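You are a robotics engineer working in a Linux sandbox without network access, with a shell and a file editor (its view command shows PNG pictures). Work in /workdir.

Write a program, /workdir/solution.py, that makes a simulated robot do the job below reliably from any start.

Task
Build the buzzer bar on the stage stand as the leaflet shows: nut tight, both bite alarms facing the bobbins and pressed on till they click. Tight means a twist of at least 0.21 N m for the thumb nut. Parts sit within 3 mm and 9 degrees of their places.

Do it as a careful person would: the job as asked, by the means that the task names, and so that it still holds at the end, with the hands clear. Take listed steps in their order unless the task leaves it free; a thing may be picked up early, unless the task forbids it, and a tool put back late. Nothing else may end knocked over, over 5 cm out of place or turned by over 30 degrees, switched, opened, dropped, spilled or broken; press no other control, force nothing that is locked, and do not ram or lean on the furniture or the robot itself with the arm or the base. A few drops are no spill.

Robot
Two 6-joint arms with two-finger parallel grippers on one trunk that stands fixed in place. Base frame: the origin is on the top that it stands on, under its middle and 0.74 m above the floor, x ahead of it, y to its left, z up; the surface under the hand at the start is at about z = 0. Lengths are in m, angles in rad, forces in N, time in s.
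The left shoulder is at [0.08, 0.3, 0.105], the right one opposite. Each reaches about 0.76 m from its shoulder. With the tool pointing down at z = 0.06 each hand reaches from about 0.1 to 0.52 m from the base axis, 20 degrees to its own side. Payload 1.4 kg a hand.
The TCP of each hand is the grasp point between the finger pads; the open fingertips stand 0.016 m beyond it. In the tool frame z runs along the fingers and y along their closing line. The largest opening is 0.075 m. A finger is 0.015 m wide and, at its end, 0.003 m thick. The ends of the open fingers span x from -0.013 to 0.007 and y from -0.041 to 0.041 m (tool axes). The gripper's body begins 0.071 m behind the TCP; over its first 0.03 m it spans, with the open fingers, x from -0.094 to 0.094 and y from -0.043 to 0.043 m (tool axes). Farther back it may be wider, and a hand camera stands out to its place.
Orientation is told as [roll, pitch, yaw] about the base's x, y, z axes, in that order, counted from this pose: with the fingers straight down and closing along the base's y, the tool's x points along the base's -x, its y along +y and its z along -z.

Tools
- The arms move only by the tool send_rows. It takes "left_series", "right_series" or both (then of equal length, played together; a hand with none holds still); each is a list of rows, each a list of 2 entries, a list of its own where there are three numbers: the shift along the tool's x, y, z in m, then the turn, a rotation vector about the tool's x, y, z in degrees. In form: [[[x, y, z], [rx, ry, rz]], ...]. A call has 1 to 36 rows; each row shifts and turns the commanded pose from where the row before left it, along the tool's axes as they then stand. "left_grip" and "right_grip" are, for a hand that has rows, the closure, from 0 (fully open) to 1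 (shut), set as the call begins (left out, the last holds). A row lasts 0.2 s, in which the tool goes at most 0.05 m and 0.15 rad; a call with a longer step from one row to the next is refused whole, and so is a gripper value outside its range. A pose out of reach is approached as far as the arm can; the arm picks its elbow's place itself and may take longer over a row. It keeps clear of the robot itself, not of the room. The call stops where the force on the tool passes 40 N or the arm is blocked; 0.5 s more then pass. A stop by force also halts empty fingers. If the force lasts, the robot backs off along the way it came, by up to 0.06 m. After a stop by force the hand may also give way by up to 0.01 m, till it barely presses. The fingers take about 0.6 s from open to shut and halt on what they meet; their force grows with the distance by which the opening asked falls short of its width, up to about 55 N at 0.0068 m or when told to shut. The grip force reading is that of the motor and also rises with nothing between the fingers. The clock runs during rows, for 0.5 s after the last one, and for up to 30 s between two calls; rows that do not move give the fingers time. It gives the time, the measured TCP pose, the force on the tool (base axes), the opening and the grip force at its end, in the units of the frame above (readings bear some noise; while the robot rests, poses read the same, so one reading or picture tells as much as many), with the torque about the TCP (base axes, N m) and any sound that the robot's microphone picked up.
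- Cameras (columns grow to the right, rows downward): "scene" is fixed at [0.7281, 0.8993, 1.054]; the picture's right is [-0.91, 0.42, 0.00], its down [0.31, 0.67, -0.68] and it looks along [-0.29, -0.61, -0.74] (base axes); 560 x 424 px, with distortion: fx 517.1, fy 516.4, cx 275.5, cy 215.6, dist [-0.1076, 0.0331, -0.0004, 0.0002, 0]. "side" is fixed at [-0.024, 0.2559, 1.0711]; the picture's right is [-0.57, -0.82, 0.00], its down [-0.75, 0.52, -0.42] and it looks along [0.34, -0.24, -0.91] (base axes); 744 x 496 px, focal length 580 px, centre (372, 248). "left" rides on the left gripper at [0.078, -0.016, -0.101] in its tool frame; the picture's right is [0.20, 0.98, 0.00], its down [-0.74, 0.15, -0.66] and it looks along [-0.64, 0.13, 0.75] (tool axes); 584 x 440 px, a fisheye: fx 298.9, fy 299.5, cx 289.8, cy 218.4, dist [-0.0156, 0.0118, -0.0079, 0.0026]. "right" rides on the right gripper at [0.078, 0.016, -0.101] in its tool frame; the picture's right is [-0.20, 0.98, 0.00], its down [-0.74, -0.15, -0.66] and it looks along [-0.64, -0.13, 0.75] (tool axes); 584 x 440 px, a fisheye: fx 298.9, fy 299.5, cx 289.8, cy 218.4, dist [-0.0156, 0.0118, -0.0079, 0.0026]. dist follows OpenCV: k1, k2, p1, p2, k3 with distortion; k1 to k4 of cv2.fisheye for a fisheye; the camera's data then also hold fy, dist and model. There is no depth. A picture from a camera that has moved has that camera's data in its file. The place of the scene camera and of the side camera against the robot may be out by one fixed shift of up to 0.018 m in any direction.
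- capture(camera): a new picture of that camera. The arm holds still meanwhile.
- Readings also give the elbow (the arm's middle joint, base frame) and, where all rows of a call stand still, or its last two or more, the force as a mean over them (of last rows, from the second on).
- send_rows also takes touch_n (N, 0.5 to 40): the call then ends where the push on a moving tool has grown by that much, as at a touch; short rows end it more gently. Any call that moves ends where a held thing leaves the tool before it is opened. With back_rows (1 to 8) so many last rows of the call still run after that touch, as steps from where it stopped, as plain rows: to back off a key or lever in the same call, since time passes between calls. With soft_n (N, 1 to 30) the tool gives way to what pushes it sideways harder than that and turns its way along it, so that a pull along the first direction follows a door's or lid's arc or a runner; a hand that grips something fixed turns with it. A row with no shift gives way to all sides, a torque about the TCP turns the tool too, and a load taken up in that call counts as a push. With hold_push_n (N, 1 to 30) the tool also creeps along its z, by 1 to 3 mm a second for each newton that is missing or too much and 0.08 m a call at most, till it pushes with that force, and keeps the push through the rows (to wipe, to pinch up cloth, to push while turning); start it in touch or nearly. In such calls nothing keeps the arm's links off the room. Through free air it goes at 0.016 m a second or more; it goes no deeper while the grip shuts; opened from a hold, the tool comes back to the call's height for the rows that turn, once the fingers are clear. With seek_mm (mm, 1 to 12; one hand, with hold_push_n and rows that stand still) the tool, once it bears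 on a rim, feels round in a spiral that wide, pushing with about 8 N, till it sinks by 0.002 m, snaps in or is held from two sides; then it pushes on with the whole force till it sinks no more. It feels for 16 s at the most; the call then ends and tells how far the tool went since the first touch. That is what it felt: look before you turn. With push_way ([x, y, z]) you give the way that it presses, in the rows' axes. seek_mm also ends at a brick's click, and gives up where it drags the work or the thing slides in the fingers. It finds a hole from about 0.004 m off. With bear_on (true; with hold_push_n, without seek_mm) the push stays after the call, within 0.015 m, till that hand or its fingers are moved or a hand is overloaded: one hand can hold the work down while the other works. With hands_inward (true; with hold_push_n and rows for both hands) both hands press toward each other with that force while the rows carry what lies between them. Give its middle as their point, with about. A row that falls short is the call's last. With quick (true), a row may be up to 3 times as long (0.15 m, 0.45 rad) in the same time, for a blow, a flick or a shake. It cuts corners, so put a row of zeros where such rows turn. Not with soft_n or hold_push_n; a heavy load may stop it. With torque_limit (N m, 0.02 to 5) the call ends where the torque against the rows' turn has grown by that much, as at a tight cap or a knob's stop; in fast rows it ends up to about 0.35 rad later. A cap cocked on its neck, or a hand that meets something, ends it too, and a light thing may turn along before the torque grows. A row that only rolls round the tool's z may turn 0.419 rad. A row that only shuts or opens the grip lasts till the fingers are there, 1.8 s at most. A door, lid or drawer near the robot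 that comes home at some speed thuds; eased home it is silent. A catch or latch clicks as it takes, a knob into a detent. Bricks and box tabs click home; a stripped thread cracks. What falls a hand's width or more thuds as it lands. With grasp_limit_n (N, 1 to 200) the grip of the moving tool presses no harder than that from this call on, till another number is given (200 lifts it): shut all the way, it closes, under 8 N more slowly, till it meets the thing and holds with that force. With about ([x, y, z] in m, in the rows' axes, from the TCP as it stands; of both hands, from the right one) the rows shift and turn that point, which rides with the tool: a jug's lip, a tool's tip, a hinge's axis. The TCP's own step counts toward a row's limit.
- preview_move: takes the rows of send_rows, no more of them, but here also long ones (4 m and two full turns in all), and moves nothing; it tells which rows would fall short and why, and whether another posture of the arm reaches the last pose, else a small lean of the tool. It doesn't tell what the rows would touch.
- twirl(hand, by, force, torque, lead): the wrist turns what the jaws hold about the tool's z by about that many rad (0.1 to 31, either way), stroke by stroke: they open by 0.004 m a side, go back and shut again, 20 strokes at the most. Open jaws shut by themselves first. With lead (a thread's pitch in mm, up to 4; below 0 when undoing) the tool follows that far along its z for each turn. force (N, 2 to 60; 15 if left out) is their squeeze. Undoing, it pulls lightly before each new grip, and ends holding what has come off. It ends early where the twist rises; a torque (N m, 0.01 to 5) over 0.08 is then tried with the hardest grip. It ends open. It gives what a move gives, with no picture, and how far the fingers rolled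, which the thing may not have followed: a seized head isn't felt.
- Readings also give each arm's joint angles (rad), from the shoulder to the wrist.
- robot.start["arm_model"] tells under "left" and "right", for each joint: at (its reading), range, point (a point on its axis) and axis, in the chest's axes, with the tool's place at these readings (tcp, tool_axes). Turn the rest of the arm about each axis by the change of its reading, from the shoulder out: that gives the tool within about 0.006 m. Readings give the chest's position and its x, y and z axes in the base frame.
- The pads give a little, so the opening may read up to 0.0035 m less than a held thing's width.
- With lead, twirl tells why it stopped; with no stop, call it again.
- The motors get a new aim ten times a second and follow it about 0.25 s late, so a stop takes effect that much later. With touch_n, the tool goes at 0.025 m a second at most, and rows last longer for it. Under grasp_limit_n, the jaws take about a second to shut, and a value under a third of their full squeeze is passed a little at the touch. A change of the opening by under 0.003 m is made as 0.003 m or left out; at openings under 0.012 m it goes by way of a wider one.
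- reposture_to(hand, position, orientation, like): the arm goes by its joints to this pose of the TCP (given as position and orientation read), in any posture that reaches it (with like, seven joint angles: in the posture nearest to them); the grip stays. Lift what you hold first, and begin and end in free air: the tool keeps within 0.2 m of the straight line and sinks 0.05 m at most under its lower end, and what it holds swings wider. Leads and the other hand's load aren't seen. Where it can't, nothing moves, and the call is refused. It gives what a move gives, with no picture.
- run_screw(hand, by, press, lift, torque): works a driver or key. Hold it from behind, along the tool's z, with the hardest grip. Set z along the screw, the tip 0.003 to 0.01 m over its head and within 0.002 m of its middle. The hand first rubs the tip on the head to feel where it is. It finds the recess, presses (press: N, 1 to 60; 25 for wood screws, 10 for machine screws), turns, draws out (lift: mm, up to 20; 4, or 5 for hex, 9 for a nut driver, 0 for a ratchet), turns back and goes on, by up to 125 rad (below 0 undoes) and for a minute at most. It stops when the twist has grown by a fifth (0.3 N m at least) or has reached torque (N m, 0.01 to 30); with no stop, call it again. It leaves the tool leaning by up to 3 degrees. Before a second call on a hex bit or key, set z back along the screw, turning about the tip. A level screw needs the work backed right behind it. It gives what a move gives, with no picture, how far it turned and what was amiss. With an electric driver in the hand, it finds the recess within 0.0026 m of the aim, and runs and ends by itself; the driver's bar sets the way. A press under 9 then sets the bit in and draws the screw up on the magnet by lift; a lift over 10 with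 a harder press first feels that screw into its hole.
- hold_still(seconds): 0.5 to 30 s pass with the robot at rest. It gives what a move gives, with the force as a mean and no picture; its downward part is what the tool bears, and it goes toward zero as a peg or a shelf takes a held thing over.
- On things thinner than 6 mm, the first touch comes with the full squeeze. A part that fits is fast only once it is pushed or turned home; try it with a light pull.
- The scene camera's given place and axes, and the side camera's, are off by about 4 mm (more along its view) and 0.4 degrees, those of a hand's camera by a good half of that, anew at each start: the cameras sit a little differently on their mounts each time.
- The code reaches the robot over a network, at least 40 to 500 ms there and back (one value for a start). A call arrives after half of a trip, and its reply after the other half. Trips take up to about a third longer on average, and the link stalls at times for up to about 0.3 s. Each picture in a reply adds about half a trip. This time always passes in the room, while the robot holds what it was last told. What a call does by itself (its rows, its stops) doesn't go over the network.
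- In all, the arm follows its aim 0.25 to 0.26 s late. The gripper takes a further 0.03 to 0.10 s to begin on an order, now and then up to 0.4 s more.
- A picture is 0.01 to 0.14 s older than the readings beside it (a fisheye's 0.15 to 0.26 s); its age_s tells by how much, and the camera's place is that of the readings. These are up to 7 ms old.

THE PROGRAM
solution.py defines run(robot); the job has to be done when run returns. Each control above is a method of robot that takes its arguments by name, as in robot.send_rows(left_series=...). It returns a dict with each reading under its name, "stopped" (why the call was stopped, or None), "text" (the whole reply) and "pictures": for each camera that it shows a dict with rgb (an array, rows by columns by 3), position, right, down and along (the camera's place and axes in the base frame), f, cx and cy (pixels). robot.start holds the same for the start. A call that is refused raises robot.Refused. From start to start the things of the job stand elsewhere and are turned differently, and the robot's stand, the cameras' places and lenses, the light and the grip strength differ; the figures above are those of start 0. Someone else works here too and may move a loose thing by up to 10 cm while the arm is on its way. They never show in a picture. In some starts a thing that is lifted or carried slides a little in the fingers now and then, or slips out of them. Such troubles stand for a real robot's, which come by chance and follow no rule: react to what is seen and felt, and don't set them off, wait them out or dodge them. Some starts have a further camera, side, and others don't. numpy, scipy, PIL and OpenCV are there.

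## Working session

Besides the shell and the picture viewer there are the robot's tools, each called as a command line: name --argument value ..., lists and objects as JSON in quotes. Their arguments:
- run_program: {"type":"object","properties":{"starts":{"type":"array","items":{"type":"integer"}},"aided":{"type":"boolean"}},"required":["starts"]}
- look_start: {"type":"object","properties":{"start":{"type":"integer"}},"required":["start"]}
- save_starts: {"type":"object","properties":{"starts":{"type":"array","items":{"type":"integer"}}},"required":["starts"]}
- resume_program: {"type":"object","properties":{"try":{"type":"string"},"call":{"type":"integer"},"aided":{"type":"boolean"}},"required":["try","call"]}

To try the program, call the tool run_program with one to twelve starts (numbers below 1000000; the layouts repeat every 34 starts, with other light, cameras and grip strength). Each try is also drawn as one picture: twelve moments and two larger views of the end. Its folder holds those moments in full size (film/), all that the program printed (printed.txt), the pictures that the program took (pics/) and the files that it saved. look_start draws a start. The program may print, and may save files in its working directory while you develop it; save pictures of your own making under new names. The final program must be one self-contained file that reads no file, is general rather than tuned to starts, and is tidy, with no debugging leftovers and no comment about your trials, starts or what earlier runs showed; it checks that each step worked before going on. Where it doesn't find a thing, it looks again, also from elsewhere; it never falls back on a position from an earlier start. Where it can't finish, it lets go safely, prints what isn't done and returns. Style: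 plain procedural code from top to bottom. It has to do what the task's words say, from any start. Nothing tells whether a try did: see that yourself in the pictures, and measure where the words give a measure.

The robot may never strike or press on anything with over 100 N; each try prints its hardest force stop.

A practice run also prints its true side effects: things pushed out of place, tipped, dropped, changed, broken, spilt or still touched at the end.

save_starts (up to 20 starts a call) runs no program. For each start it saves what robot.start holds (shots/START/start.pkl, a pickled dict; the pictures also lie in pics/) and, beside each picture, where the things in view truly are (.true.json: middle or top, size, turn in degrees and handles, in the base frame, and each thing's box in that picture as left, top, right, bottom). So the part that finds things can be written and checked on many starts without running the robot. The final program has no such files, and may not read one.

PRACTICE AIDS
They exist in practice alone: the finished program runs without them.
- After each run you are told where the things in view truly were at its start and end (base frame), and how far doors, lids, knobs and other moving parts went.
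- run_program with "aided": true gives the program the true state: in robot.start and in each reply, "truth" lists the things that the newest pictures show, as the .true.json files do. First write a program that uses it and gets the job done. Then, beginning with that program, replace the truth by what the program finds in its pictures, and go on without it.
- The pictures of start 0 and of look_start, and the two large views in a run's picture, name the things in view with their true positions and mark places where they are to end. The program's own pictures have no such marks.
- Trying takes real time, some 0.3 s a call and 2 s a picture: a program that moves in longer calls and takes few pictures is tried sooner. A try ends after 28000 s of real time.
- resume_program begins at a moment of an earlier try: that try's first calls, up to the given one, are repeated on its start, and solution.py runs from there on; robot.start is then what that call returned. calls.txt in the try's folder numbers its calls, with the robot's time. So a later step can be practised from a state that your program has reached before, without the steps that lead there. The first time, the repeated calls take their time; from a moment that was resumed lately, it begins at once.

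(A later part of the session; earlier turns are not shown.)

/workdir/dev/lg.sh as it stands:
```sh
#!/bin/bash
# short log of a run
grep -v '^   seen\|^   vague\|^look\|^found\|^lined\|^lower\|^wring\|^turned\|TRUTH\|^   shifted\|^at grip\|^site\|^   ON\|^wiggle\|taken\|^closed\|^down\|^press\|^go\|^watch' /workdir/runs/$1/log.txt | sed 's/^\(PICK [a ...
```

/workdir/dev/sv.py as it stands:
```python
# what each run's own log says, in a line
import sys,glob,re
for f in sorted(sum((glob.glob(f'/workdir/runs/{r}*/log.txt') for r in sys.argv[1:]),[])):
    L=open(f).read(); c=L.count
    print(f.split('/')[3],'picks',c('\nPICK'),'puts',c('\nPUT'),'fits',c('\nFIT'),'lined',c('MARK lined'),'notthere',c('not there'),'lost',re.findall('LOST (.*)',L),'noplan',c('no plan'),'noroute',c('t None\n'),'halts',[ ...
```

run_program --starts '[157,158,159,160,161,162,163,164,165,166,167,169]'

```text
start 157: the program ran to its end; ended at 1149 s after 567 calls; force stops 0; side effects: none; picture: runs/025_start157/film.png
truly, at the start (base frame, m): buzzer bar middle [0.201, 0.061, 0.022], turned 115.0 degrees; bobbin arm middle [0.519, 0.041, 0.014], turned 144.0 degrees; snag ears middle [0.294, 0.211, 0.06], turned 178.0 degrees; red bobbin middle [0.332, 0.114, 0.014], turned -100.0 degrees; bobbin arm middle [0.319, -0.206, 0.014], turned -121.0 degrees; snag ears middle [0.459, -0.385, 0.06], turned -42.0 degrees; blue bobbin middle [0.27, -0.128, 0.014], turned 1.0 degrees; thumb nut middle [0.418, 0.21, 0.006], turned 109.0 degrees; red bite alarm middle [0.373, 0.106, 0.016], turned 152.0 degrees; blue bite alarm middle [0.385, -0.141, 0.016], turned 112.0 degrees; peg block middle [0.39, -0.29, 0.012], turned -90.0 degrees; peg block middle [0.39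, 0.29, 0.012], turned -90.0 degrees; leaflet middle [0.699, 0.041, 0.133], turned -87.0 degrees
truly, at the end (base frame, m): buzzer bar middle [0.355, 0.001, 0.084], turned -92.0 degrees; bobbin arm middle [0.315, 0.086, 0.09], turned -91.0 degrees; snag ears middle [0.351, 0.086, 0.145], turned -91.0 degrees; red bobbin middle [0.285, 0.086, 0.096], turned -42.0 degrees; bobbin arm middle [0.31, -0.083, 0.09], turned -92.0 degrees; snag ears middle [0.345, -0.084, 0.145], turned -92.0 degrees; blue bobbin middle [0.279, -0.081, 0.096], turned 3.0 degrees; thumb nut middle [0.37, 0.0, 0.082], turned 120.0 degrees; red bite alarm middle [0.34, 0.086, 0.136], turned -91.0 degrees; blue bite alarm middle [0.335, -0.084, 0.136], turned -92.0 degrees; peg block middle [0.39, -0.29, 0.012], turned -90.0 degrees; peg block middle [0.39, 0.29, 0.012], turned -90.0 degrees
The buzzer bar is built.

start 158: the program ran to its end; ended at 1219 s after 611 calls; force stops 0; side effects: none; picture: runs/025_start158/film.png
truly, at the start (base frame, m): buzzer bar middle [0.141, 0.077, 0.022], turned -179.0 degrees; bobbin arm middle [0.346, 0.13, 0.014], turned 178.0 degrees; snag ears middle [0.357, 0.386, 0.06], turned 79.0 degrees; red bobbin middle [0.311, -0.005, 0.014], turned -94.0 degrees; bobbin arm middle [0.152, -0.061, 0.014], turned 171.0 degrees; snag ears middle [0.298, -0.183, 0.06], turned -39.0 degrees; blue bobbin middle [0.42, -0.163, 0.014], turned -28.0 degrees; thumb nut middle [0.449, -0.078, 0.006], turned -127.0 degrees; red bite alarm middle [0.457, 0.141, 0.016], turned 94.0 degrees; blue bite alarm middle [0.313, -0.087, 0.016], turned 60.0 degrees; peg block middle [0.39, -0.29, 0.012], turned -90.0 degrees; peg block middle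 [0.39, 0.29, 0.012], turned -90.0 degrees; leaflet middle [0.673, -0.075, 0.133], turned -88.0 degrees
truly, at the end (base frame, m): buzzer bar middle [0.355, 0.0, 0.084], turned -90.0 degrees; bobbin arm middle [0.313, 0.086, 0.09], turned -90.0 degrees; snag ears middle [0.349, 0.086, 0.145], turned -90.0 degrees; red bobbin middle [0.283, 0.085, 0.097], turned -90.0 degrees; bobbin arm middle [0.312, -0.084, 0.09], turned -92.0 degrees; snag ears middle [0.347, -0.085, 0.145], turned -91.0 degrees; blue bobbin middle [0.281, -0.083, 0.096], turned 175.0 degrees; thumb nut middle [0.37, 0.0, 0.082], turned -137.0 degrees; red bite alarm middle [0.338, 0.085, 0.136], turned -91.0 degrees; blue bite alarm middle [0.337, -0.085, 0.136], turned -90.0 degrees; peg block middle [0.39, -0.29, 0.012], turned -90.0 degrees; peg block middle [0.39, 0.29, 0.012], turned -90.0 degrees
The buzzer bar is built.

start 159: the program ran to its end; ended at 957 s after 506 calls; force stops 0; side effects: none; picture: runs/025_start159/film.png
truly, at the start (base frame, m): buzzer bar middle [0.354, 0.257, 0.022], turned 55.0 degrees; bobbin arm middle [0.473, 0.243, 0.014], turned -65.0 degrees; snag ears middle [0.529, 0.46, 0.06], turned 117.0 degrees; red bobbin middle [0.482, 0.101, 0.014], turned -80.0 degrees; bobbin arm middle [0.183, 0.2, 0.014], turned -73.0 degrees; snag ears middle [0.31, 0.017, 0.06], turned 43.0 degrees; blue bobbin middle [0.221, -0.285, 0.014], turned -80.0 degrees; thumb nut middle [0.5, 0.162, 0.006], turned -117.0 degrees; red bite alarm middle [0.51, 0.355, 0.016], turned 136.0 degrees; blue bite alarm middle [0.281, -0.205, 0.016], turned 135.0 degrees; peg block middle [0.212, -0.127, 0.012], turned -135.0 degrees; peg block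 middle [0.622, 0.283, 0.012], turned -135.0 degrees; leaflet middle [0.651, -0.11, 0.133], turned -145.0 degrees
truly, at the end (base frame, m): buzzer bar middle [0.392, 0.103, 0.084], turned -136.0 degrees; bobbin arm middle [0.423, 0.192, 0.09], turned -135.0 degrees; snag ears middle [0.449, 0.167, 0.145], turned -135.0 degrees; red bobbin middle [0.401, 0.214, 0.096], turned 38.0 degrees; bobbin arm middle [0.302, 0.073, 0.09], turned -134.0 degrees; snag ears middle [0.327, 0.048, 0.145], turned -135.0 degrees; blue bobbin middle [0.28, 0.094, 0.096], turned 13.0 degrees; thumb nut middle [0.403, 0.092, 0.082], turned -172.0 degrees; red bite alarm middle [0.441, 0.174, 0.136], turned -136.0 degrees; blue bite alarm middle [0.319, 0.055, 0.136], turned -136.0 degrees; peg block middle [0.212, -0.127, 0.012], turned -135.0 degrees
The buzzer bar is built.

start 160: the program ran to its end; ended at 986 s after 529 calls; force stops 0; side effects: none; picture: runs/025_start160/film.png
truly, at the start (base frame, m): buzzer bar middle [0.369, 0.299, 0.022], turned 134.0 degrees; bobbin arm middle [0.522, 0.103, 0.014], turned 2.0 degrees; snag ears middle [0.476, 0.195, 0.06], turned 0.0 degrees; red bobbin middle [0.375, 0.19, 0.014], turned 79.0 degrees; bobbin arm middle [0.292, 0.082, 0.014], turned 74.0 degrees; snag ears middle [0.178, 0.215, 0.06], turned -118.0 degrees; blue bobbin middle [0.098, 0.051, 0.014], turned -26.0 degrees; thumb nut middle [0.364, -0.206, 0.006], turned -177.0 degrees; red bite alarm middle [0.634, 0.388, 0.016], turned -143.0 degrees; blue bite alarm middle [0.145, 0.11, 0.016], turned 105.0 degrees; peg block middle [0.622, 0.283, 0.012], turned -135.0 degrees; peg block middle [0.212, -0.127, 0.012], turned -135.0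 degrees; leaflet middle [0.68, -0.107, 0.133], turned -141.0 degrees
truly, at the end (base frame, m): buzzer bar middle [0.393, 0.103, 0.084], turned -136.0 degrees; bobbin arm middle [0.424, 0.193, 0.09], turned -136.0 degrees; snag ears middle [0.449, 0.167, 0.145], turned -136.0 degrees; red bobbin middle [0.403, 0.215, 0.096], turned 86.0 degrees; bobbin arm middle [0.302, 0.074, 0.09], turned -136.0 degrees; snag ears middle [0.327, 0.048, 0.145], turned -136.0 degrees; blue bobbin middle [0.281, 0.096, 0.096], turned 19.0 degrees; thumb nut middle [0.403, 0.092, 0.082], turned -170.0 degrees; red bite alarm middle [0.441, 0.175, 0.136], turned -137.0 degrees; blue bite alarm middle [0.32, 0.056, 0.136], turned -136.0 degrees; peg block middle [0.212, -0.127, 0.012], turned -135.0 degrees
The buzzer bar is built.

start 161: the program ran to its end; ended at 1071 s after 524 calls; force stops 0; side effects: none; picture: runs/025_start161/film.png
truly, at the start (base frame, m): buzzer bar middle [0.306, 0.317, 0.022], turned -120.0 degrees; bobbin arm middle [0.429, -0.029, 0.014], turned -21.0 degrees; snag ears middle [0.504, 0.434, 0.06], turned 69.0 degrees; red bobbin middle [0.624, 0.166, 0.014], turned -116.0 degrees; bobbin arm middle [0.308, 0.003, 0.014], turned 20.0 degrees; snag ears middle [0.152, -0.221, 0.06], turned 96.0 degrees; blue bobbin middle [0.285, 0.13, 0.014], turned 94.0 degrees; thumb nut middle [0.116, -0.022, 0.006], turned 67.0 degrees; red bite alarm middle [0.497, 0.189, 0.016], turned 33.0 degrees; blue bite alarm middle [0.38, 0.066, 0.021], turned -100.0 degrees; peg block middle [0.587, 0.318, 0.012], turned -135.0 degrees; leaflet middle [0.619, -0.084, 0.133], turned -130.0 degrees; peg block middle [0.177, -0.092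, 0.012], turned -135.0 degrees
truly, at the end (base frame, m): buzzer bar middle [0.357, 0.138, 0.084], turned -135.0 degrees; bobbin arm middle [0.387, 0.228, 0.09], turned -136.0 degrees; snag ears middle [0.412, 0.202, 0.145], turned -135.0 degrees; red bobbin middle [0.366, 0.25, 0.096], turned -175.0 degrees; bobbin arm middle [0.267, 0.108, 0.09], turned -136.0 degrees; snag ears middle [0.291, 0.083, 0.145], turned -136.0 degrees; blue bobbin middle [0.246, 0.13, 0.096], turned 61.0 degrees; thumb nut middle [0.368, 0.127, 0.082], turned 104.0 degrees; red bite alarm middle [0.405, 0.21, 0.136], turned -135.0 degrees; blue bite alarm middle [0.284, 0.09, 0.136], turned -136.0 degrees; peg block middle [0.177, -0.092, 0.012], turned -135.0 degrees; peg block middle [0.587, 0.318, 0.012], turned -135.0 degrees; leaflet middle [0.619, -0.084, 0.133], turned -130.0 degrees
The buzzer bar is built.

start 162: the program ran to its end; ended at 1433 s after 716 calls; force stops 0; side effects: none; picture: runs/025_start162/film.png
truly, at the start (base frame, m): buzzer bar middle [0.176, -0.072, 0.022], turned 83.0 degrees; bobbin arm middle [0.252, 0.219, 0.014], turned 80.0 degrees; snag ears middle [0.448, 0.197, 0.06], turned 10.0 degrees; red bobbin middle [0.312, 0.071, 0.014], turned -24.0 degrees; bobbin arm middle [0.359, -0.168, 0.014], turned -86.0 degrees; snag ears middle [0.46, -0.116, 0.06], turned -94.0 degrees; blue bobbin middle [0.295, 0.001, 0.014], turned 92.0 degrees; thumb nut middle [0.26, -0.238, 0.006], turned -30.0 degrees; red bite alarm middle [0.359, 0.137, 0.016], turned -131.0 degrees; blue bite alarm middle [0.486, -0.341, 0.016], turned 48.0 degrees; peg block middle [0.39, 0.29, 0.012], turned -90.0 degrees; peg block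 middle [0.41, -0.312, 0.012], turned -115.0 degrees; leaflet middle [0.654, 0.052, 0.133], turned -90.0 degrees
truly, at the end (base frame, m): buzzer bar middle [0.355, 0.0, 0.084], turned -89.0 degrees; bobbin arm middle [0.311, 0.084, 0.09], turned -89.0 degrees; snag ears middle [0.347, 0.085, 0.145], turned -89.0 degrees; red bobbin middle [0.281, 0.083, 0.096], turned 108.0 degrees; bobbin arm middle [0.314, -0.085, 0.09], turned -90.0 degrees; snag ears middle [0.349, -0.085, 0.145], turned -90.0 degrees; blue bobbin middle [0.283, -0.086, 0.096], turned 33.0 degrees; thumb nut middle [0.37, 0.0, 0.082], turned 35.0 degrees; red bite alarm middle [0.336, 0.085, 0.136], turned -90.0 degrees; blue bite alarm middle [0.339, -0.085, 0.136], turned -89.0 degrees; peg block middle [0.39, 0.29, 0.012], turned -90.0 degrees; peg block middle [0.41, -0.312, 0.012], turned -115.0 degrees
The buzzer bar is built.

start 163: the program ran to its end; ended at 896 s after 496 calls; force stops 0; side effects: none; picture: runs/025_start163/film.png
truly, at the start (base frame, m): buzzer bar middle [0.14, -0.085, 0.022], turned -65.0 degrees; bobbin arm middle [0.294, 0.016, 0.014], turned 130.0 degrees; snag ears middle [0.253, 0.189, 0.06], turned -133.0 degrees; red bobbin middle [0.441, -0.028, 0.014], turned -116.0 degrees; bobbin arm middle [0.352, -0.094, 0.014], turned 43.0 degrees; snag ears middle [0.401, -0.401, 0.06], turned 146.0 degrees; blue bobbin middle [0.254, -0.19, 0.014], turned -48.0 degrees; thumb nut middle [0.449, 0.212, 0.006], turned -77.0 degrees; red bite alarm middle [0.371, 0.115, 0.016], turned 149.0 degrees; blue bite alarm middle [0.441, -0.268, 0.018], turned 93.0 degrees; peg block middle [0.38, -0.282, 0.012], turned -90.0 degrees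; peg block middle [0.39, 0.29, 0.012], turned -90.0 degrees; leaflet middle [0.62, -0.061, 0.133], turned -91.0 degrees
truly, at the end (base frame, m): buzzer bar middle [0.355, 0.0, 0.084], turned -90.0 degrees; bobbin arm middle [0.312, 0.085, 0.09], turned -90.0 degrees; snag ears middle [0.348, 0.085, 0.145], turned -89.0 degrees; red bobbin middle [0.281, 0.084, 0.096], turned -38.0 degrees; bobbin arm middle [0.313, -0.085, 0.09], turned -90.0 degrees; snag ears middle [0.349, -0.085, 0.145], turned -90.0 degrees; blue bobbin middle [0.283, -0.085, 0.096], turned 3.0 degrees; thumb nut middle [0.37, 0.0, 0.082], turned -83.0 degrees; red bite alarm middle [0.337, 0.085, 0.136], turned -90.0 degrees; blue bite alarm middle [0.338, -0.085, 0.136], turned -89.0 degrees; peg block middle [0.38, -0.282, 0.012], turned -90.0 degrees; peg block middle [0.39, 0.29, 0.012], turned -90.0 degrees
The buzzer bar is built.

start 164: the program ran to its end; ended at 1120 s after 523 calls; force stops 0; side effects: none; picture: runs/025_start164/film.png
truly, at the start (base frame, m): buzzer bar middle [0.314, 0.321, 0.022], turned 135.0 degrees; bobbin arm middle [0.412, 0.0, 0.014], turned 86.0 degrees; snag ears middle [0.546, 0.157, 0.06], turned 66.0 degrees; red bobbin middle [0.392, 0.201, 0.014], turned 65.0 degrees; bobbin arm middle [0.172, -0.012, 0.014], turned 87.0 degrees; snag ears middle [0.337, -0.197, 0.06], turned 103.0 degrees; blue bobbin middle [0.259, -0.066, 0.014], turned 33.0 degrees; thumb nut middle [0.337, 0.107, 0.006], turned -179.0 degrees; red bite alarm middle [0.462, 0.139, 0.019], turned 28.0 degrees; blue bite alarm middle [0.439, -0.161, 0.016], turned 169.0 degrees; peg block middle [0.212, -0.127, 0.012], turned -135.0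 degrees; leaflet middle [0.622, -0.176, 0.133], turned -137.0 degrees; peg block middle [0.622, 0.283, 0.012], turned -135.0 degrees
truly, at the end (base frame, m): buzzer bar middle [0.392, 0.103, 0.084], turned -135.0 degrees; bobbin arm middle [0.422, 0.192, 0.09], turned -135.0 degrees; snag ears middle [0.448, 0.168, 0.145], turned -135.0 degrees; red bobbin middle [0.4, 0.214, 0.096], turned -67.0 degrees; bobbin arm middle [0.302, 0.072, 0.09], turned -134.0 degrees; snag ears middle [0.328, 0.048, 0.145], turned -134.0 degrees; blue bobbin middle [0.28, 0.093, 0.096], turned 38.0 degrees; thumb nut middle [0.403, 0.092, 0.082], turned 161.0 degrees; red bite alarm middle [0.44, 0.175, 0.136], turned -135.0 degrees; blue bite alarm middle [0.32, 0.054, 0.136], turned -135.0 degrees; peg block middle [0.212, -0.127, 0.012], turned -135.0 degrees; leaflet middle [0.622, -0.176, 0.133], turned -137.0 degrees
The buzzer bar is built.

start 165: the program ran to its end; ended at 939 s after 491 calls; force stops 0; side effects: none; picture: runs/025_start165/film.png
truly, at the start (base frame, m): buzzer bar middle [0.229, -0.064, 0.022], turned -12.0 degrees; bobbin arm middle [0.431, 0.117, 0.014], turned 79.0 degrees; snag ears middle [0.292, 0.168, 0.06], turned 179.0 degrees; red bobbin middle [0.403, 0.351, 0.014], turned -88.0 degrees; bobbin arm middle [0.524, -0.166, 0.014], turned 132.0 degrees; snag ears middle [0.301, -0.309, 0.06], turned -160.0 degrees; blue bobbin middle [0.463, -0.238, 0.014], turned 152.0 degrees; thumb nut middle [0.225, -0.263, 0.006], turned -14.0 degrees; red bite alarm middle [0.513, 0.023, 0.016], turned -37.0 degrees; blue bite alarm middle [0.423, 0.049, 0.018], turned 60.0 degrees; peg block middle [0.39, -0.29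, 0.012], turned -90.0 degrees; peg block middle [0.39, 0.29, 0.012], turned -90.0 degrees; leaflet middle [0.696, -0.027, 0.133], turned -94.0 degrees
truly, at the end (base frame, m): buzzer bar middle [0.355, 0.0, 0.084], turned -90.0 degrees; bobbin arm middle [0.313, 0.085, 0.09], turned -92.0 degrees; snag ears middle [0.349, 0.084, 0.145], turned -91.0 degrees; red bobbin middle [0.282, 0.086, 0.096], turned -158.0 degrees; bobbin arm middle [0.312, -0.085, 0.09], turned -90.0 degrees; snag ears middle [0.348, -0.085, 0.145], turned -90.0 degrees; blue bobbin middle [0.282, -0.086, 0.096], turned 151.0 degrees; thumb nut middle [0.37, 0.0, 0.082], turned -63.0 degrees; red bite alarm middle [0.338, 0.085, 0.136], turned -91.0 degrees; blue bite alarm middle [0.337, -0.085, 0.136], turned -91.0 degrees; peg block middle [0.39, 0.29, 0.012], turned -90.0 degrees; peg block middle [0.39, -0.29, 0.012], turned -90.0 degrees
The buzzer bar is built.

start 166: the program ran to its end; ended at 1063 s after 396 calls; force stops 0; side effects: none; picture: runs/025_start166/film.png
truly, at the start (base frame, m): buzzer bar middle [0.249, -0.131, 0.022], turned -95.0 degrees; bobbin arm middle [0.241, 0.111, 0.014], turned 149.0 degrees; snag ears middle [0.223, 0.208, 0.06], turned -153.0 degrees; red bobbin middle [0.369, 0.36, 0.014], turned 161.0 degrees; bobbin arm middle [0.235, -0.296, 0.014], turned 145.0 degrees; snag ears middle [0.485, -0.148, 0.06], turned 148.0 degrees; blue bobbin middle [0.453, -0.026, 0.014], turned -61.0 degrees; thumb nut middle [0.402, -0.143, 0.006], turned 154.0 degrees; red bite alarm middle [0.46, 0.22, 0.019], turned 93.0 degrees; blue bite alarm middle [0.373, -0.072, 0.018], turned -69.0 degrees; peg block middle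 [0.39, -0.29, 0.012], turned -90.0 degrees; peg block middle [0.4, 0.229, 0.012], turned -80.0 degrees; leaflet middle [0.662, 0.113, 0.133], turned -91.0 degrees
truly, at the end (base frame, m): buzzer bar middle [0.355, 0.0, 0.084], turned -90.0 degrees; bobbin arm middle [0.314, 0.085, 0.09], turned -90.0 degrees; snag ears middle [0.351, 0.084, 0.144], turned -90.0 degrees; red bobbin middle [0.369, 0.36, 0.014], turned 161.0 degrees; bobbin arm middle [0.313, -0.086, 0.09], turned -90.0 degrees; snag ears middle [0.351, -0.085, 0.144], turned -90.0 degrees; blue bobbin middle [0.453, -0.026, 0.014], turned -61.0 degrees; thumb nut middle [0.37, 0.0, 0.082], turned 38.0 degrees; red bite alarm middle [0.139, -0.016, 0.016], turned -44.0 degrees; blue bite alarm middle [0.369, -0.388, 0.044], turned 156.0 degrees; peg block middle [0.39, -0.29, 0.012], turned -90.0 degrees; peg block middle [0.4, 0.229, 0.012], turned -80.0 degrees
Not done: red alarm; blue alarm; red bobbin; blue bobbin

start 167: the program ran to its end; ended at 1001 s after 510 calls; force stops 0; side effects: none; picture: runs/025_start167/film.png
truly, at the start (base frame, m): buzzer bar middle [0.249, 0.053, 0.022], turned 42.0 degrees; bobbin arm middle [0.614, 0.136, 0.014], turned 109.0 degrees; snag ears middle [0.136, 0.19, 0.06], turned 32.0 degrees; red bobbin middle [0.208, -0.106, 0.014], turned 166.0 degrees; bobbin arm middle [0.189, -0.221, 0.014], turned -87.0 degrees; snag ears middle [0.322, -0.105, 0.06], turned 148.0 degrees; blue bobbin middle [0.421, -0.063, 0.014], turned -32.0 degrees; thumb nut middle [0.142, -0.13, 0.006], turned -32.0 degrees; red bite alarm middle [0.443, 0.07, 0.016], turned -59.0 degrees; blue bite alarm middle [0.092, -0.117, 0.016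], turned 147.0 degrees; peg block middle [0.516, 0.177, 0.012], turned -135.0 degrees; leaflet middle [0.54, -0.199, 0.133], turned -136.0 degrees; peg block middle [0.008, -0.136, 0.012], turned -149.0 degrees
truly, at the end (base frame, m): buzzer bar middle [0.286, -0.003, 0.084], turned -136.0 degrees; bobbin arm middle [0.318, 0.087, 0.09], turned -138.0 degrees; snag ears middle [0.343, 0.061, 0.145], turned -137.0 degrees; red bobbin middle [0.298, 0.11, 0.096], turned 180.0 degrees; bobbin arm middle [0.197, -0.032, 0.09], turned -137.0 degrees; snag ears middle [0.221, -0.058, 0.145], turned -137.0 degrees; blue bobbin middle [0.176, -0.01, 0.096], turned 2.0 degrees; thumb nut middle [0.297, -0.014, 0.082], turned -44.0 degrees; red bite alarm middle [0.335, 0.068, 0.136], turned -136.0 degrees; blue bite alarm middle [0.214, -0.05, 0.136], turned -136.0 degrees; leaflet middle [0.54, -0.199, 0.133], turned -136.0 degrees; peg block middle [0.008, -0.136, 0.012], turned -149.0 degrees; peg block middle [0.516, 0.177, 0.012], turned -135.0 degrees
The buzzer bar is built.

start 169: the program ran to its end; ended at 981 s after 518 calls; force stops 0; side effects: none; picture: runs/025_start169/film.png
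truly, at the start (base frame, m): buzzer bar middle [0.289, 0.031, 0.022], turned 83.0 degrees; bobbin arm middle [0.345, 0.288, 0.014], turned 87.0 degrees; snag ears middle [0.513, 0.1, 0.06], turned -81.0 degrees; red bobbin middle [0.205, 0.171, 0.014], turned 139.0 degrees; bobbin arm middle [0.377, -0.161, 0.014], turned -107.0 degrees; snag ears middle [0.281, -0.141, 0.06], turned -100.0 degrees; blue bobbin middle [0.178, 0.003, 0.014], turned 134.0 degrees; thumb nut middle [0.452, -0.008, 0.006], turned -129.0 degrees; red bite alarm middle [0.426, 0.173, 0.017], turned 83.0 degrees; blue bite alarm middle [0.373, -0.068, 0.021], turned 177.0 degrees; peg block middle [0.39, -0.29, 0.012], turned -90.0 degrees; peg block middle [0.502, 0.206, 0.012], turned -116.0 degrees; leaflet middle [0.706, -0.053, 0.133], turned -95.0 degrees
truly, at the end (base frame, m): buzzer bar middle [0.355, 0.0, 0.084], turned -91.0 degrees; bobbin arm middle [0.314, 0.087, 0.09], turned -92.0 degrees; snag ears middle [0.349, 0.085, 0.145], turned -92.0 degrees; red bobbin middle [0.284, 0.088, 0.096], turned 79.0 degrees; bobbin arm middle [0.311, -0.085, 0.09], turned -90.0 degrees; snag ears middle [0.346, -0.084, 0.145], turned -90.0 degrees; blue bobbin middle [0.28, -0.085, 0.096], turned 20.0 degrees; thumb nut middle [0.37, 0.0, 0.082], turned 168.0 degrees; red bite alarm middle [0.339, 0.086, 0.136], turned -91.0 degrees; blue bite alarm middle [0.336, -0.084, 0.136], turned -91.0 degrees; peg block middle [0.39, -0.29, 0.012], turned -90.0 degrees; peg block middle [0.502, 0.206, 0.012], turned -116.0 degrees
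The buzzer bar is built.
```

```bash
cd /workdir; python3 dev/sv.py 025 2>&1 | cut -c1-220; dev/lg.sh 025_start166 150 | tail -50
```

```text
025_start157 picks 28 puts 6 fits 11 lined 11 notthere 10 lost [] noplan 0 noroute 1 halts ["None ['row 1 (row 1: joint 4 at its end "] wiggles 13 looks 161 ready ['168.900'] twist 0.546 snaps 2
025_start158 picks 18 puts 8 fits 16 lined 13 notthere 0 lost [] noplan 0 noroute 2 halts ['None ["row 1 (row 1: the arm can\'t take '] wiggles 16 looks 173 ready ['162.300'] twist 0.527 snaps 2
025_start159 picks 17 puts 5 fits 10 lined 10 notthere 2 lost [] noplan 0 noroute 0 halts [] wiggles 0 looks 140 ready ['103.300'] twist 0.469 snaps 2
025_start160 picks 19 puts 9 fits 10 lined 10 notthere 0 lost [] noplan 0 noroute 0 halts [] wiggles 0 looks 153 ready ['152.500'] twist 0.508 snaps 2
025_start161 picks 17 puts 7 fits 10 lined 10 notthere 0 lost [] noplan 0 noroute 0 halts [] wiggles 0 looks 148 ready ['169.000'] twist 0.539 snaps 2
025_start162 picks 29 puts 22 fits 10 lined 10 notthere 0 lost ['red alarm', 'red alarm', 'blue alarm', 'blue alarm', 'blue alarm'] noplan 2 noroute 5 halts [] wiggles 1 looks 210 ready ['125.100'] twist 0.493 snaps 2
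025_start163 picks 17 puts 6 fits 10 lined 10 notthere 1 lost [] noplan 0 noroute 0 halts ['None ["row 1 (row 1: the arm can\'t take '] wiggles 0 looks 140 ready ['105.900'] twist 0.532 snaps 2
025_start164 picks 18 puts 7 fits 10 lined 10 notthere 0 lost [] noplan 0 noroute 0 halts [] wiggles 0 looks 149 ready ['178.800'] twist 0.517 snaps 2
025_start165 picks 15 puts 5 fits 10 lined 10 notthere 0 lost [] noplan 0 noroute 0 halts ['None ["row 1 (row 1: the arm can\'t take '] wiggles 0 looks 136 ready ['110.200'] twist 0.453 snaps 2
025_start166 picks 25 puts 5 fits 6 lined 6 notthere 14 lost [] noplan 0 noroute 0 halts [] wiggles 0 looks 121 ready ['98.800'] twist 0.555 snaps 0
025_start167 picks 16 puts 6 fits 10 lined 10 notthere 0 lost [] noplan 0 noroute 0 halts [] wiggles 0 looks 138 ready ['121.600'] twist 0.412 snaps 2
025_start169 picks 19 puts 6 fits 10 lined 10 notthere 3 lost [] noplan 0 noroute 0 halts [] wiggles 0 looks 144 ready ['110.500'] twist 0.552 snaps 2
MARK lined 220 523.300 look 62
SITS arm True [ 0.753 -0.597  0.071] [-0.292  0.025 -0.298]
SEATED arm True [-0.01   0.017 -0.35 ] [ 5.092  4.179 -1.035]
MARK step ears 232 538.100 look 64
PICK ears left 0.122 [0.235 0.195 0.068]
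PUT ears [0.3   0.175 0.   ]
PICK ears left 0.063 [0.321 0.185 0.068]
FIT ears 0.100
MARK lined 269 610.000 look 76
SITS ears True [ 0.237  0.654 -0.109] [0.337 0.045 0.123]
SEATED ears True [-0.015  0.092  0.063] [-1.657 -0.298 -0.069]
MARK step ears 279 622.400 look 78
PICK ears right 0.071 [ 0.48  -0.162  0.068]
PUT ears [ 0.197 -0.026  0.   ]
PICK ears left 0.046 [ 0.188 -0.046  0.042]
FIT ears 0.061
MARK lined 316 698.900 look 90
SITS ears True [ 0.008  0.432 -0.462] [ 0.72  -0.234  0.224]
SEATED ears True [ 0.029 -0.053 -0.064] [-2.707 -0.146 -0.389]
MARK step red alarm 326 712.000 look 92
PICK red alarm left 0.066 [0.461 0.215 0.023]
PUT red alarm [0.171 0.011 0.013]
PICK red alarm right 0.134 [ 0.143 -0.018  0.02 ]
pick: not there [ 0.  0. -0.  0. -0.  0.]
PICK red alarm right 0.162 [ 0.143 -0.018  0.02 ]
pick: not there [ 0.  0. -0.  0. -0. -0.]
PICK red alarm right 0.141 [ 0.143 -0.018  0.02 ]
pick: not there [ 0. -0. -0. -0. -0. -0.]
PICK red alarm right 0.212 [ 0.142 -0.018  0.02 ]
pick: not there [-0. -0.  0. -0.  0.  0.]
PICK red alarm right 0.189 [ 0.142 -0.018  0.02 ]
pick: not there [ 0. -0. -0. -0. -0. -0.]
PICK red alarm right 0.161 [ 0.142 -0.018  0.02 ]
pick: not there [ 0. -0. -0.  0. -0. -0.]
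PICK red alarm right 0.166 [ 0.142 -0.018  0.02 ]
pick: not there [-0. -0. -0. -0.  0.  0.]
PICK red alarm right 0.154 [ 0.143 -0.018  0.02 ]
pick: not there [ 0. -0. -0.  0. -0. -0.]
PICK red alarm right 0.155 [ 0.143 -0.018  0.02 ]
pick: not there [ 0. -0.  0.  0.  0. -0.]
PICK red alarm right 0.154 [ 0.143 -0.018  0.02 ]
pick: not there [ 0. -0. -0. -0. -0. -0.]
PICK red alarm right 0.216 [ 0.143 -0.018  0.02 ]
pick: not there [ 0. -0. -0. -0.  0.  0.]
PICK red alarm right 0.173 [ 0.143 -0.018  0.02 ]
pick: not there [ 0. -0. -0. -0. -0. -0.]
PICK red alarm right 0.169 [ 0.143 -0.018  0.02 ]
pick: not there [ 0. -0. -0. -0. -0. -0.]
MARK FAILED 394 1054.500 look 122
END cpu 324.284
```

```bash
cd /workdir; awk '/MARK step red alarm/{f=1} f' runs/025_start166/log.txt | grep "red alarm\|^look\|^down\|^pick\|^closed\|FLIP" | cut -c1-170 | head -50; cd dev; python3 cu.py 025_start166 "red alarm" 96 97 98 99 100 101 -h 0.07 -n 280
```

```text
MARK step red alarm 326 712.000 look 92
PICK red alarm left 0.066 0.063 0.000 [ 0.     0.002  0.038  0.735  0.735 -1.443] [0.461 0.215 0.023]
look 93 left
   seen red alarm True 1.000 113.125 0.084 1.328 {sha=0.78 agr=0.92 col=0.93 see=1.00 bar=1.00 len=685 step=1.2}
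look 94 left
   seen red alarm True 1.000 118.097 0.077 1.028 {sha=0.78 agr=0.88 col=0.89 see=1.00 bar=1.00 len=796 step=1.4}
closed 41.700 41.400 31.600
look 95 left
   seen red alarm True 0.777 117.887 0.042 2.034 {sha=0.74 agr=0.84 col=0.75 see=0.92 bar=1.00 len=755 step=0.8}
PUT red alarm [0.171 0.011 0.013]
look 96 left
   shifted red alarm {sha=0.22 agr=0.19 col=0.34 see=0.93 bar=1.00 len=789 step=2.2}
   seen red alarm True 0.777 119.943 0.159 12.095 {sha=0.86 agr=0.79 col=0.86 see=0.92 bar=1.00 len=780 step=2.8}
down [-0.838 -1.316 -0.129 -1.043 -1.019 -6.158] [0.0, 2.3, 1.8]
look 97 left
   seen red alarm True 1.000 133.413 0.119 4.666 {sha=0.82 agr=0.86 col=0.90 see=1.00 bar=1.00 len=748 step=1.2}
PICK red alarm right 0.134 0.063 0.000 [ 0.     0.002  0.042  1.714 -1.714  0.781] [ 0.143 -0.018  0.02 ]
look 98 right
   vague red alarm False 1.000 108.155 -0.447 2.238 {sha=0.70 agr=0.61 col=-0.43 see=1.00 bar=1.00 len=499 step=1.9}
pick: not there [ 0.  0. -0.  0. -0.  0.]
look 99 right
   seen red alarm True 0.898 117.239 0.036 2.124 {sha=0.74 agr=0.87 col=0.83 see=0.79 bar=1.00 len=487 step=0.8}
PICK red alarm right 0.162 0.063 0.000 [ 0.     0.002  0.042  1.714 -1.714  0.781] [ 0.143 -0.018  0.02 ]
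look 100 right
   vague red alarm False 1.000 108.992 -0.503 1.175 {sha=0.70 agr=0.64 col=-0.50 see=1.00 bar=1.00 len=502 step=2.1}
pick: not there [ 0.  0. -0.  0. -0. -0.]
look 101 right
   seen red alarm True 0.928 118.837 0.016 1.068 {sha=0.72 agr=0.72 col=0.81 see=0.86 bar=1.00 len=491 step=1.1}
PICK red alarm right 0.141 0.063 0.000 [ 0.     0.002  0.042  1.714 -1.714  0.781] [ 0.143 -0.018  0.02 ]
look 102 right
   vague red alarm False 1.000 107.816 -0.529 1.139 {sha=0.70 agr=0.64 col=-0.52 see=1.00 bar=1.00 len=498 step=2.0}
pick: not there [ 0. -0. -0. -0. -0. -0.]
look 103 right
   seen red alarm True 1.000 152.267 0.081 0.987 {sha=0.78 agr=0.91 col=0.88 see=1.00 bar=1.00 len=616 step=1.4}
PICK red alarm right 0.212 0.063 0.000 [ 0.     0.002  0.042  1.714 -1.714  0.781] [ 0.142 -0.018  0.02 ]
look 104 right
   vague red alarm False 1.000 107.710 -0.476 1.054 {sha=0.70 agr=0.62 col=-0.46 see=1.00 bar=1.00 len=490 step=2.0}
pick: not there [-0. -0.  0. -0.  0.  0.]
look 105 right
   seen red alarm True 0.976 144.805 0.139 1.179 {sha=0.84 agr=0.95 col=0.92 see=0.96 bar=1.00 len=571 step=1.6}
PICK red alarm right 0.189 0.063 0.000 [ 0.     0.002  0.042  1.714 -1.714  0.781] [ 0.142 -0.018  0.02 ]
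look 106 right
   vague red alarm False 1.000 108.394 -0.507 1.006 {sha=0.70 agr=0.62 col=-0.50 see=1.00 bar=1.00 len=498 step=2.0}
pick: not there [ 0. -0. -0. -0. -0. -0.]
look 107 right
   seen red alarm True 1.000 140.109 0.011 1.096 {sha=0.72 agr=0.66 col=0.59 see=1.00 bar=1.00 len=568 step=1.2}
PICK red alarm right 0.161 0.063 0.000 [ 0.     0.002  0.042  1.714 -1.714  0.781] [ 0.142 -0.018  0.02 ]
look 108 right
   vague red alarm False 1.000 108.524 -0.526 0.981 {sha=0.68 agr=0.63 col=-0.50 see=1.00 bar=1.00 len=496 step=1.7}
pick: not there [ 0. -0. -0.  0. -0. -0.]
```

View /workdir/pics/a.png

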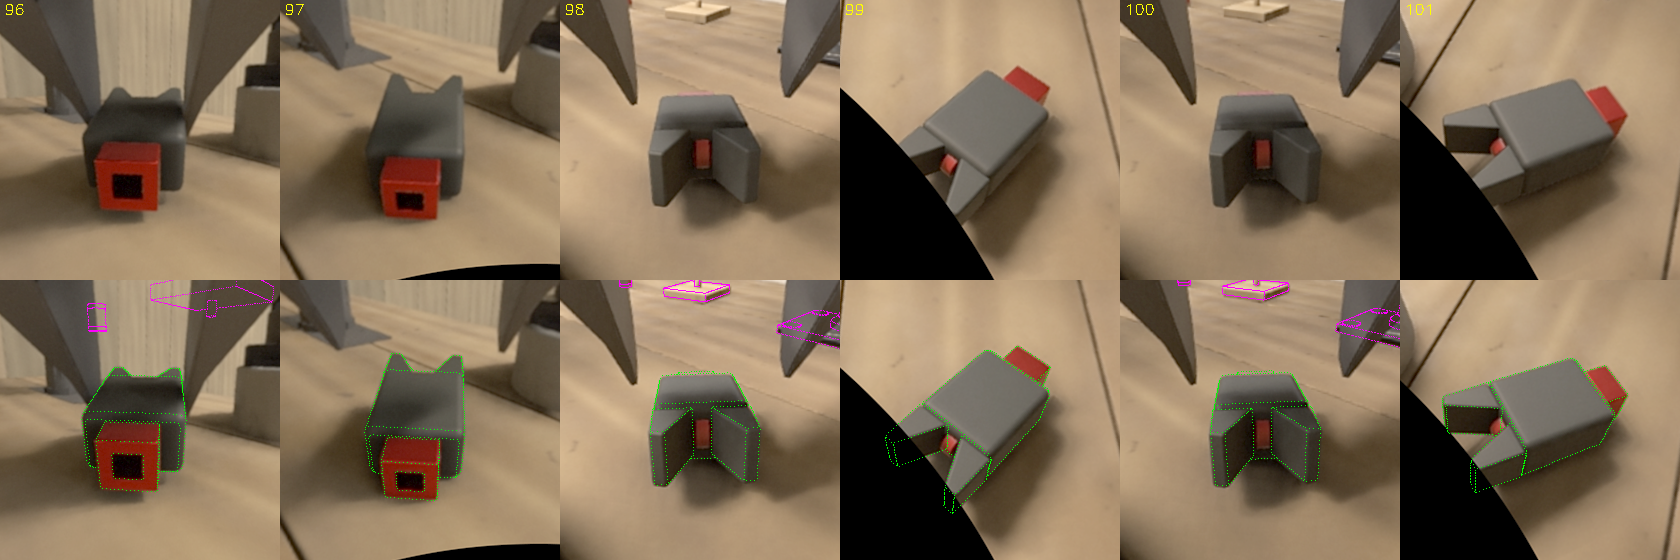

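```bash
cd /workdir; ls; wc -l src/*; ls runs 2>/dev/null | tail -5; ls -d */ | head -50
```

```text
dev
pics
runs
shots
solution.py
src
start0
      6 src/0_head.txt
      0 src/__pycache__
    146 src/a_geom.py
    169 src/b_solids.py
    152 src/c_models.py
    270 src/d_edges.py
    187 src/e_world.py
    208 src/f_motion.py
    149 src/g_look.py
     57 src/h_track.py
    361 src/i_find.py
    247 src/j_grips.py
     19 src/k_steps.py
    541 src/l_work.py
     39 src/m_run.py
   2551 total
025_start164
025_start165
025_start166
025_start167
025_start169
dev/
pics/
runs/
shots/
src/
start0/wc: src/__pycache__: Is a directory
```

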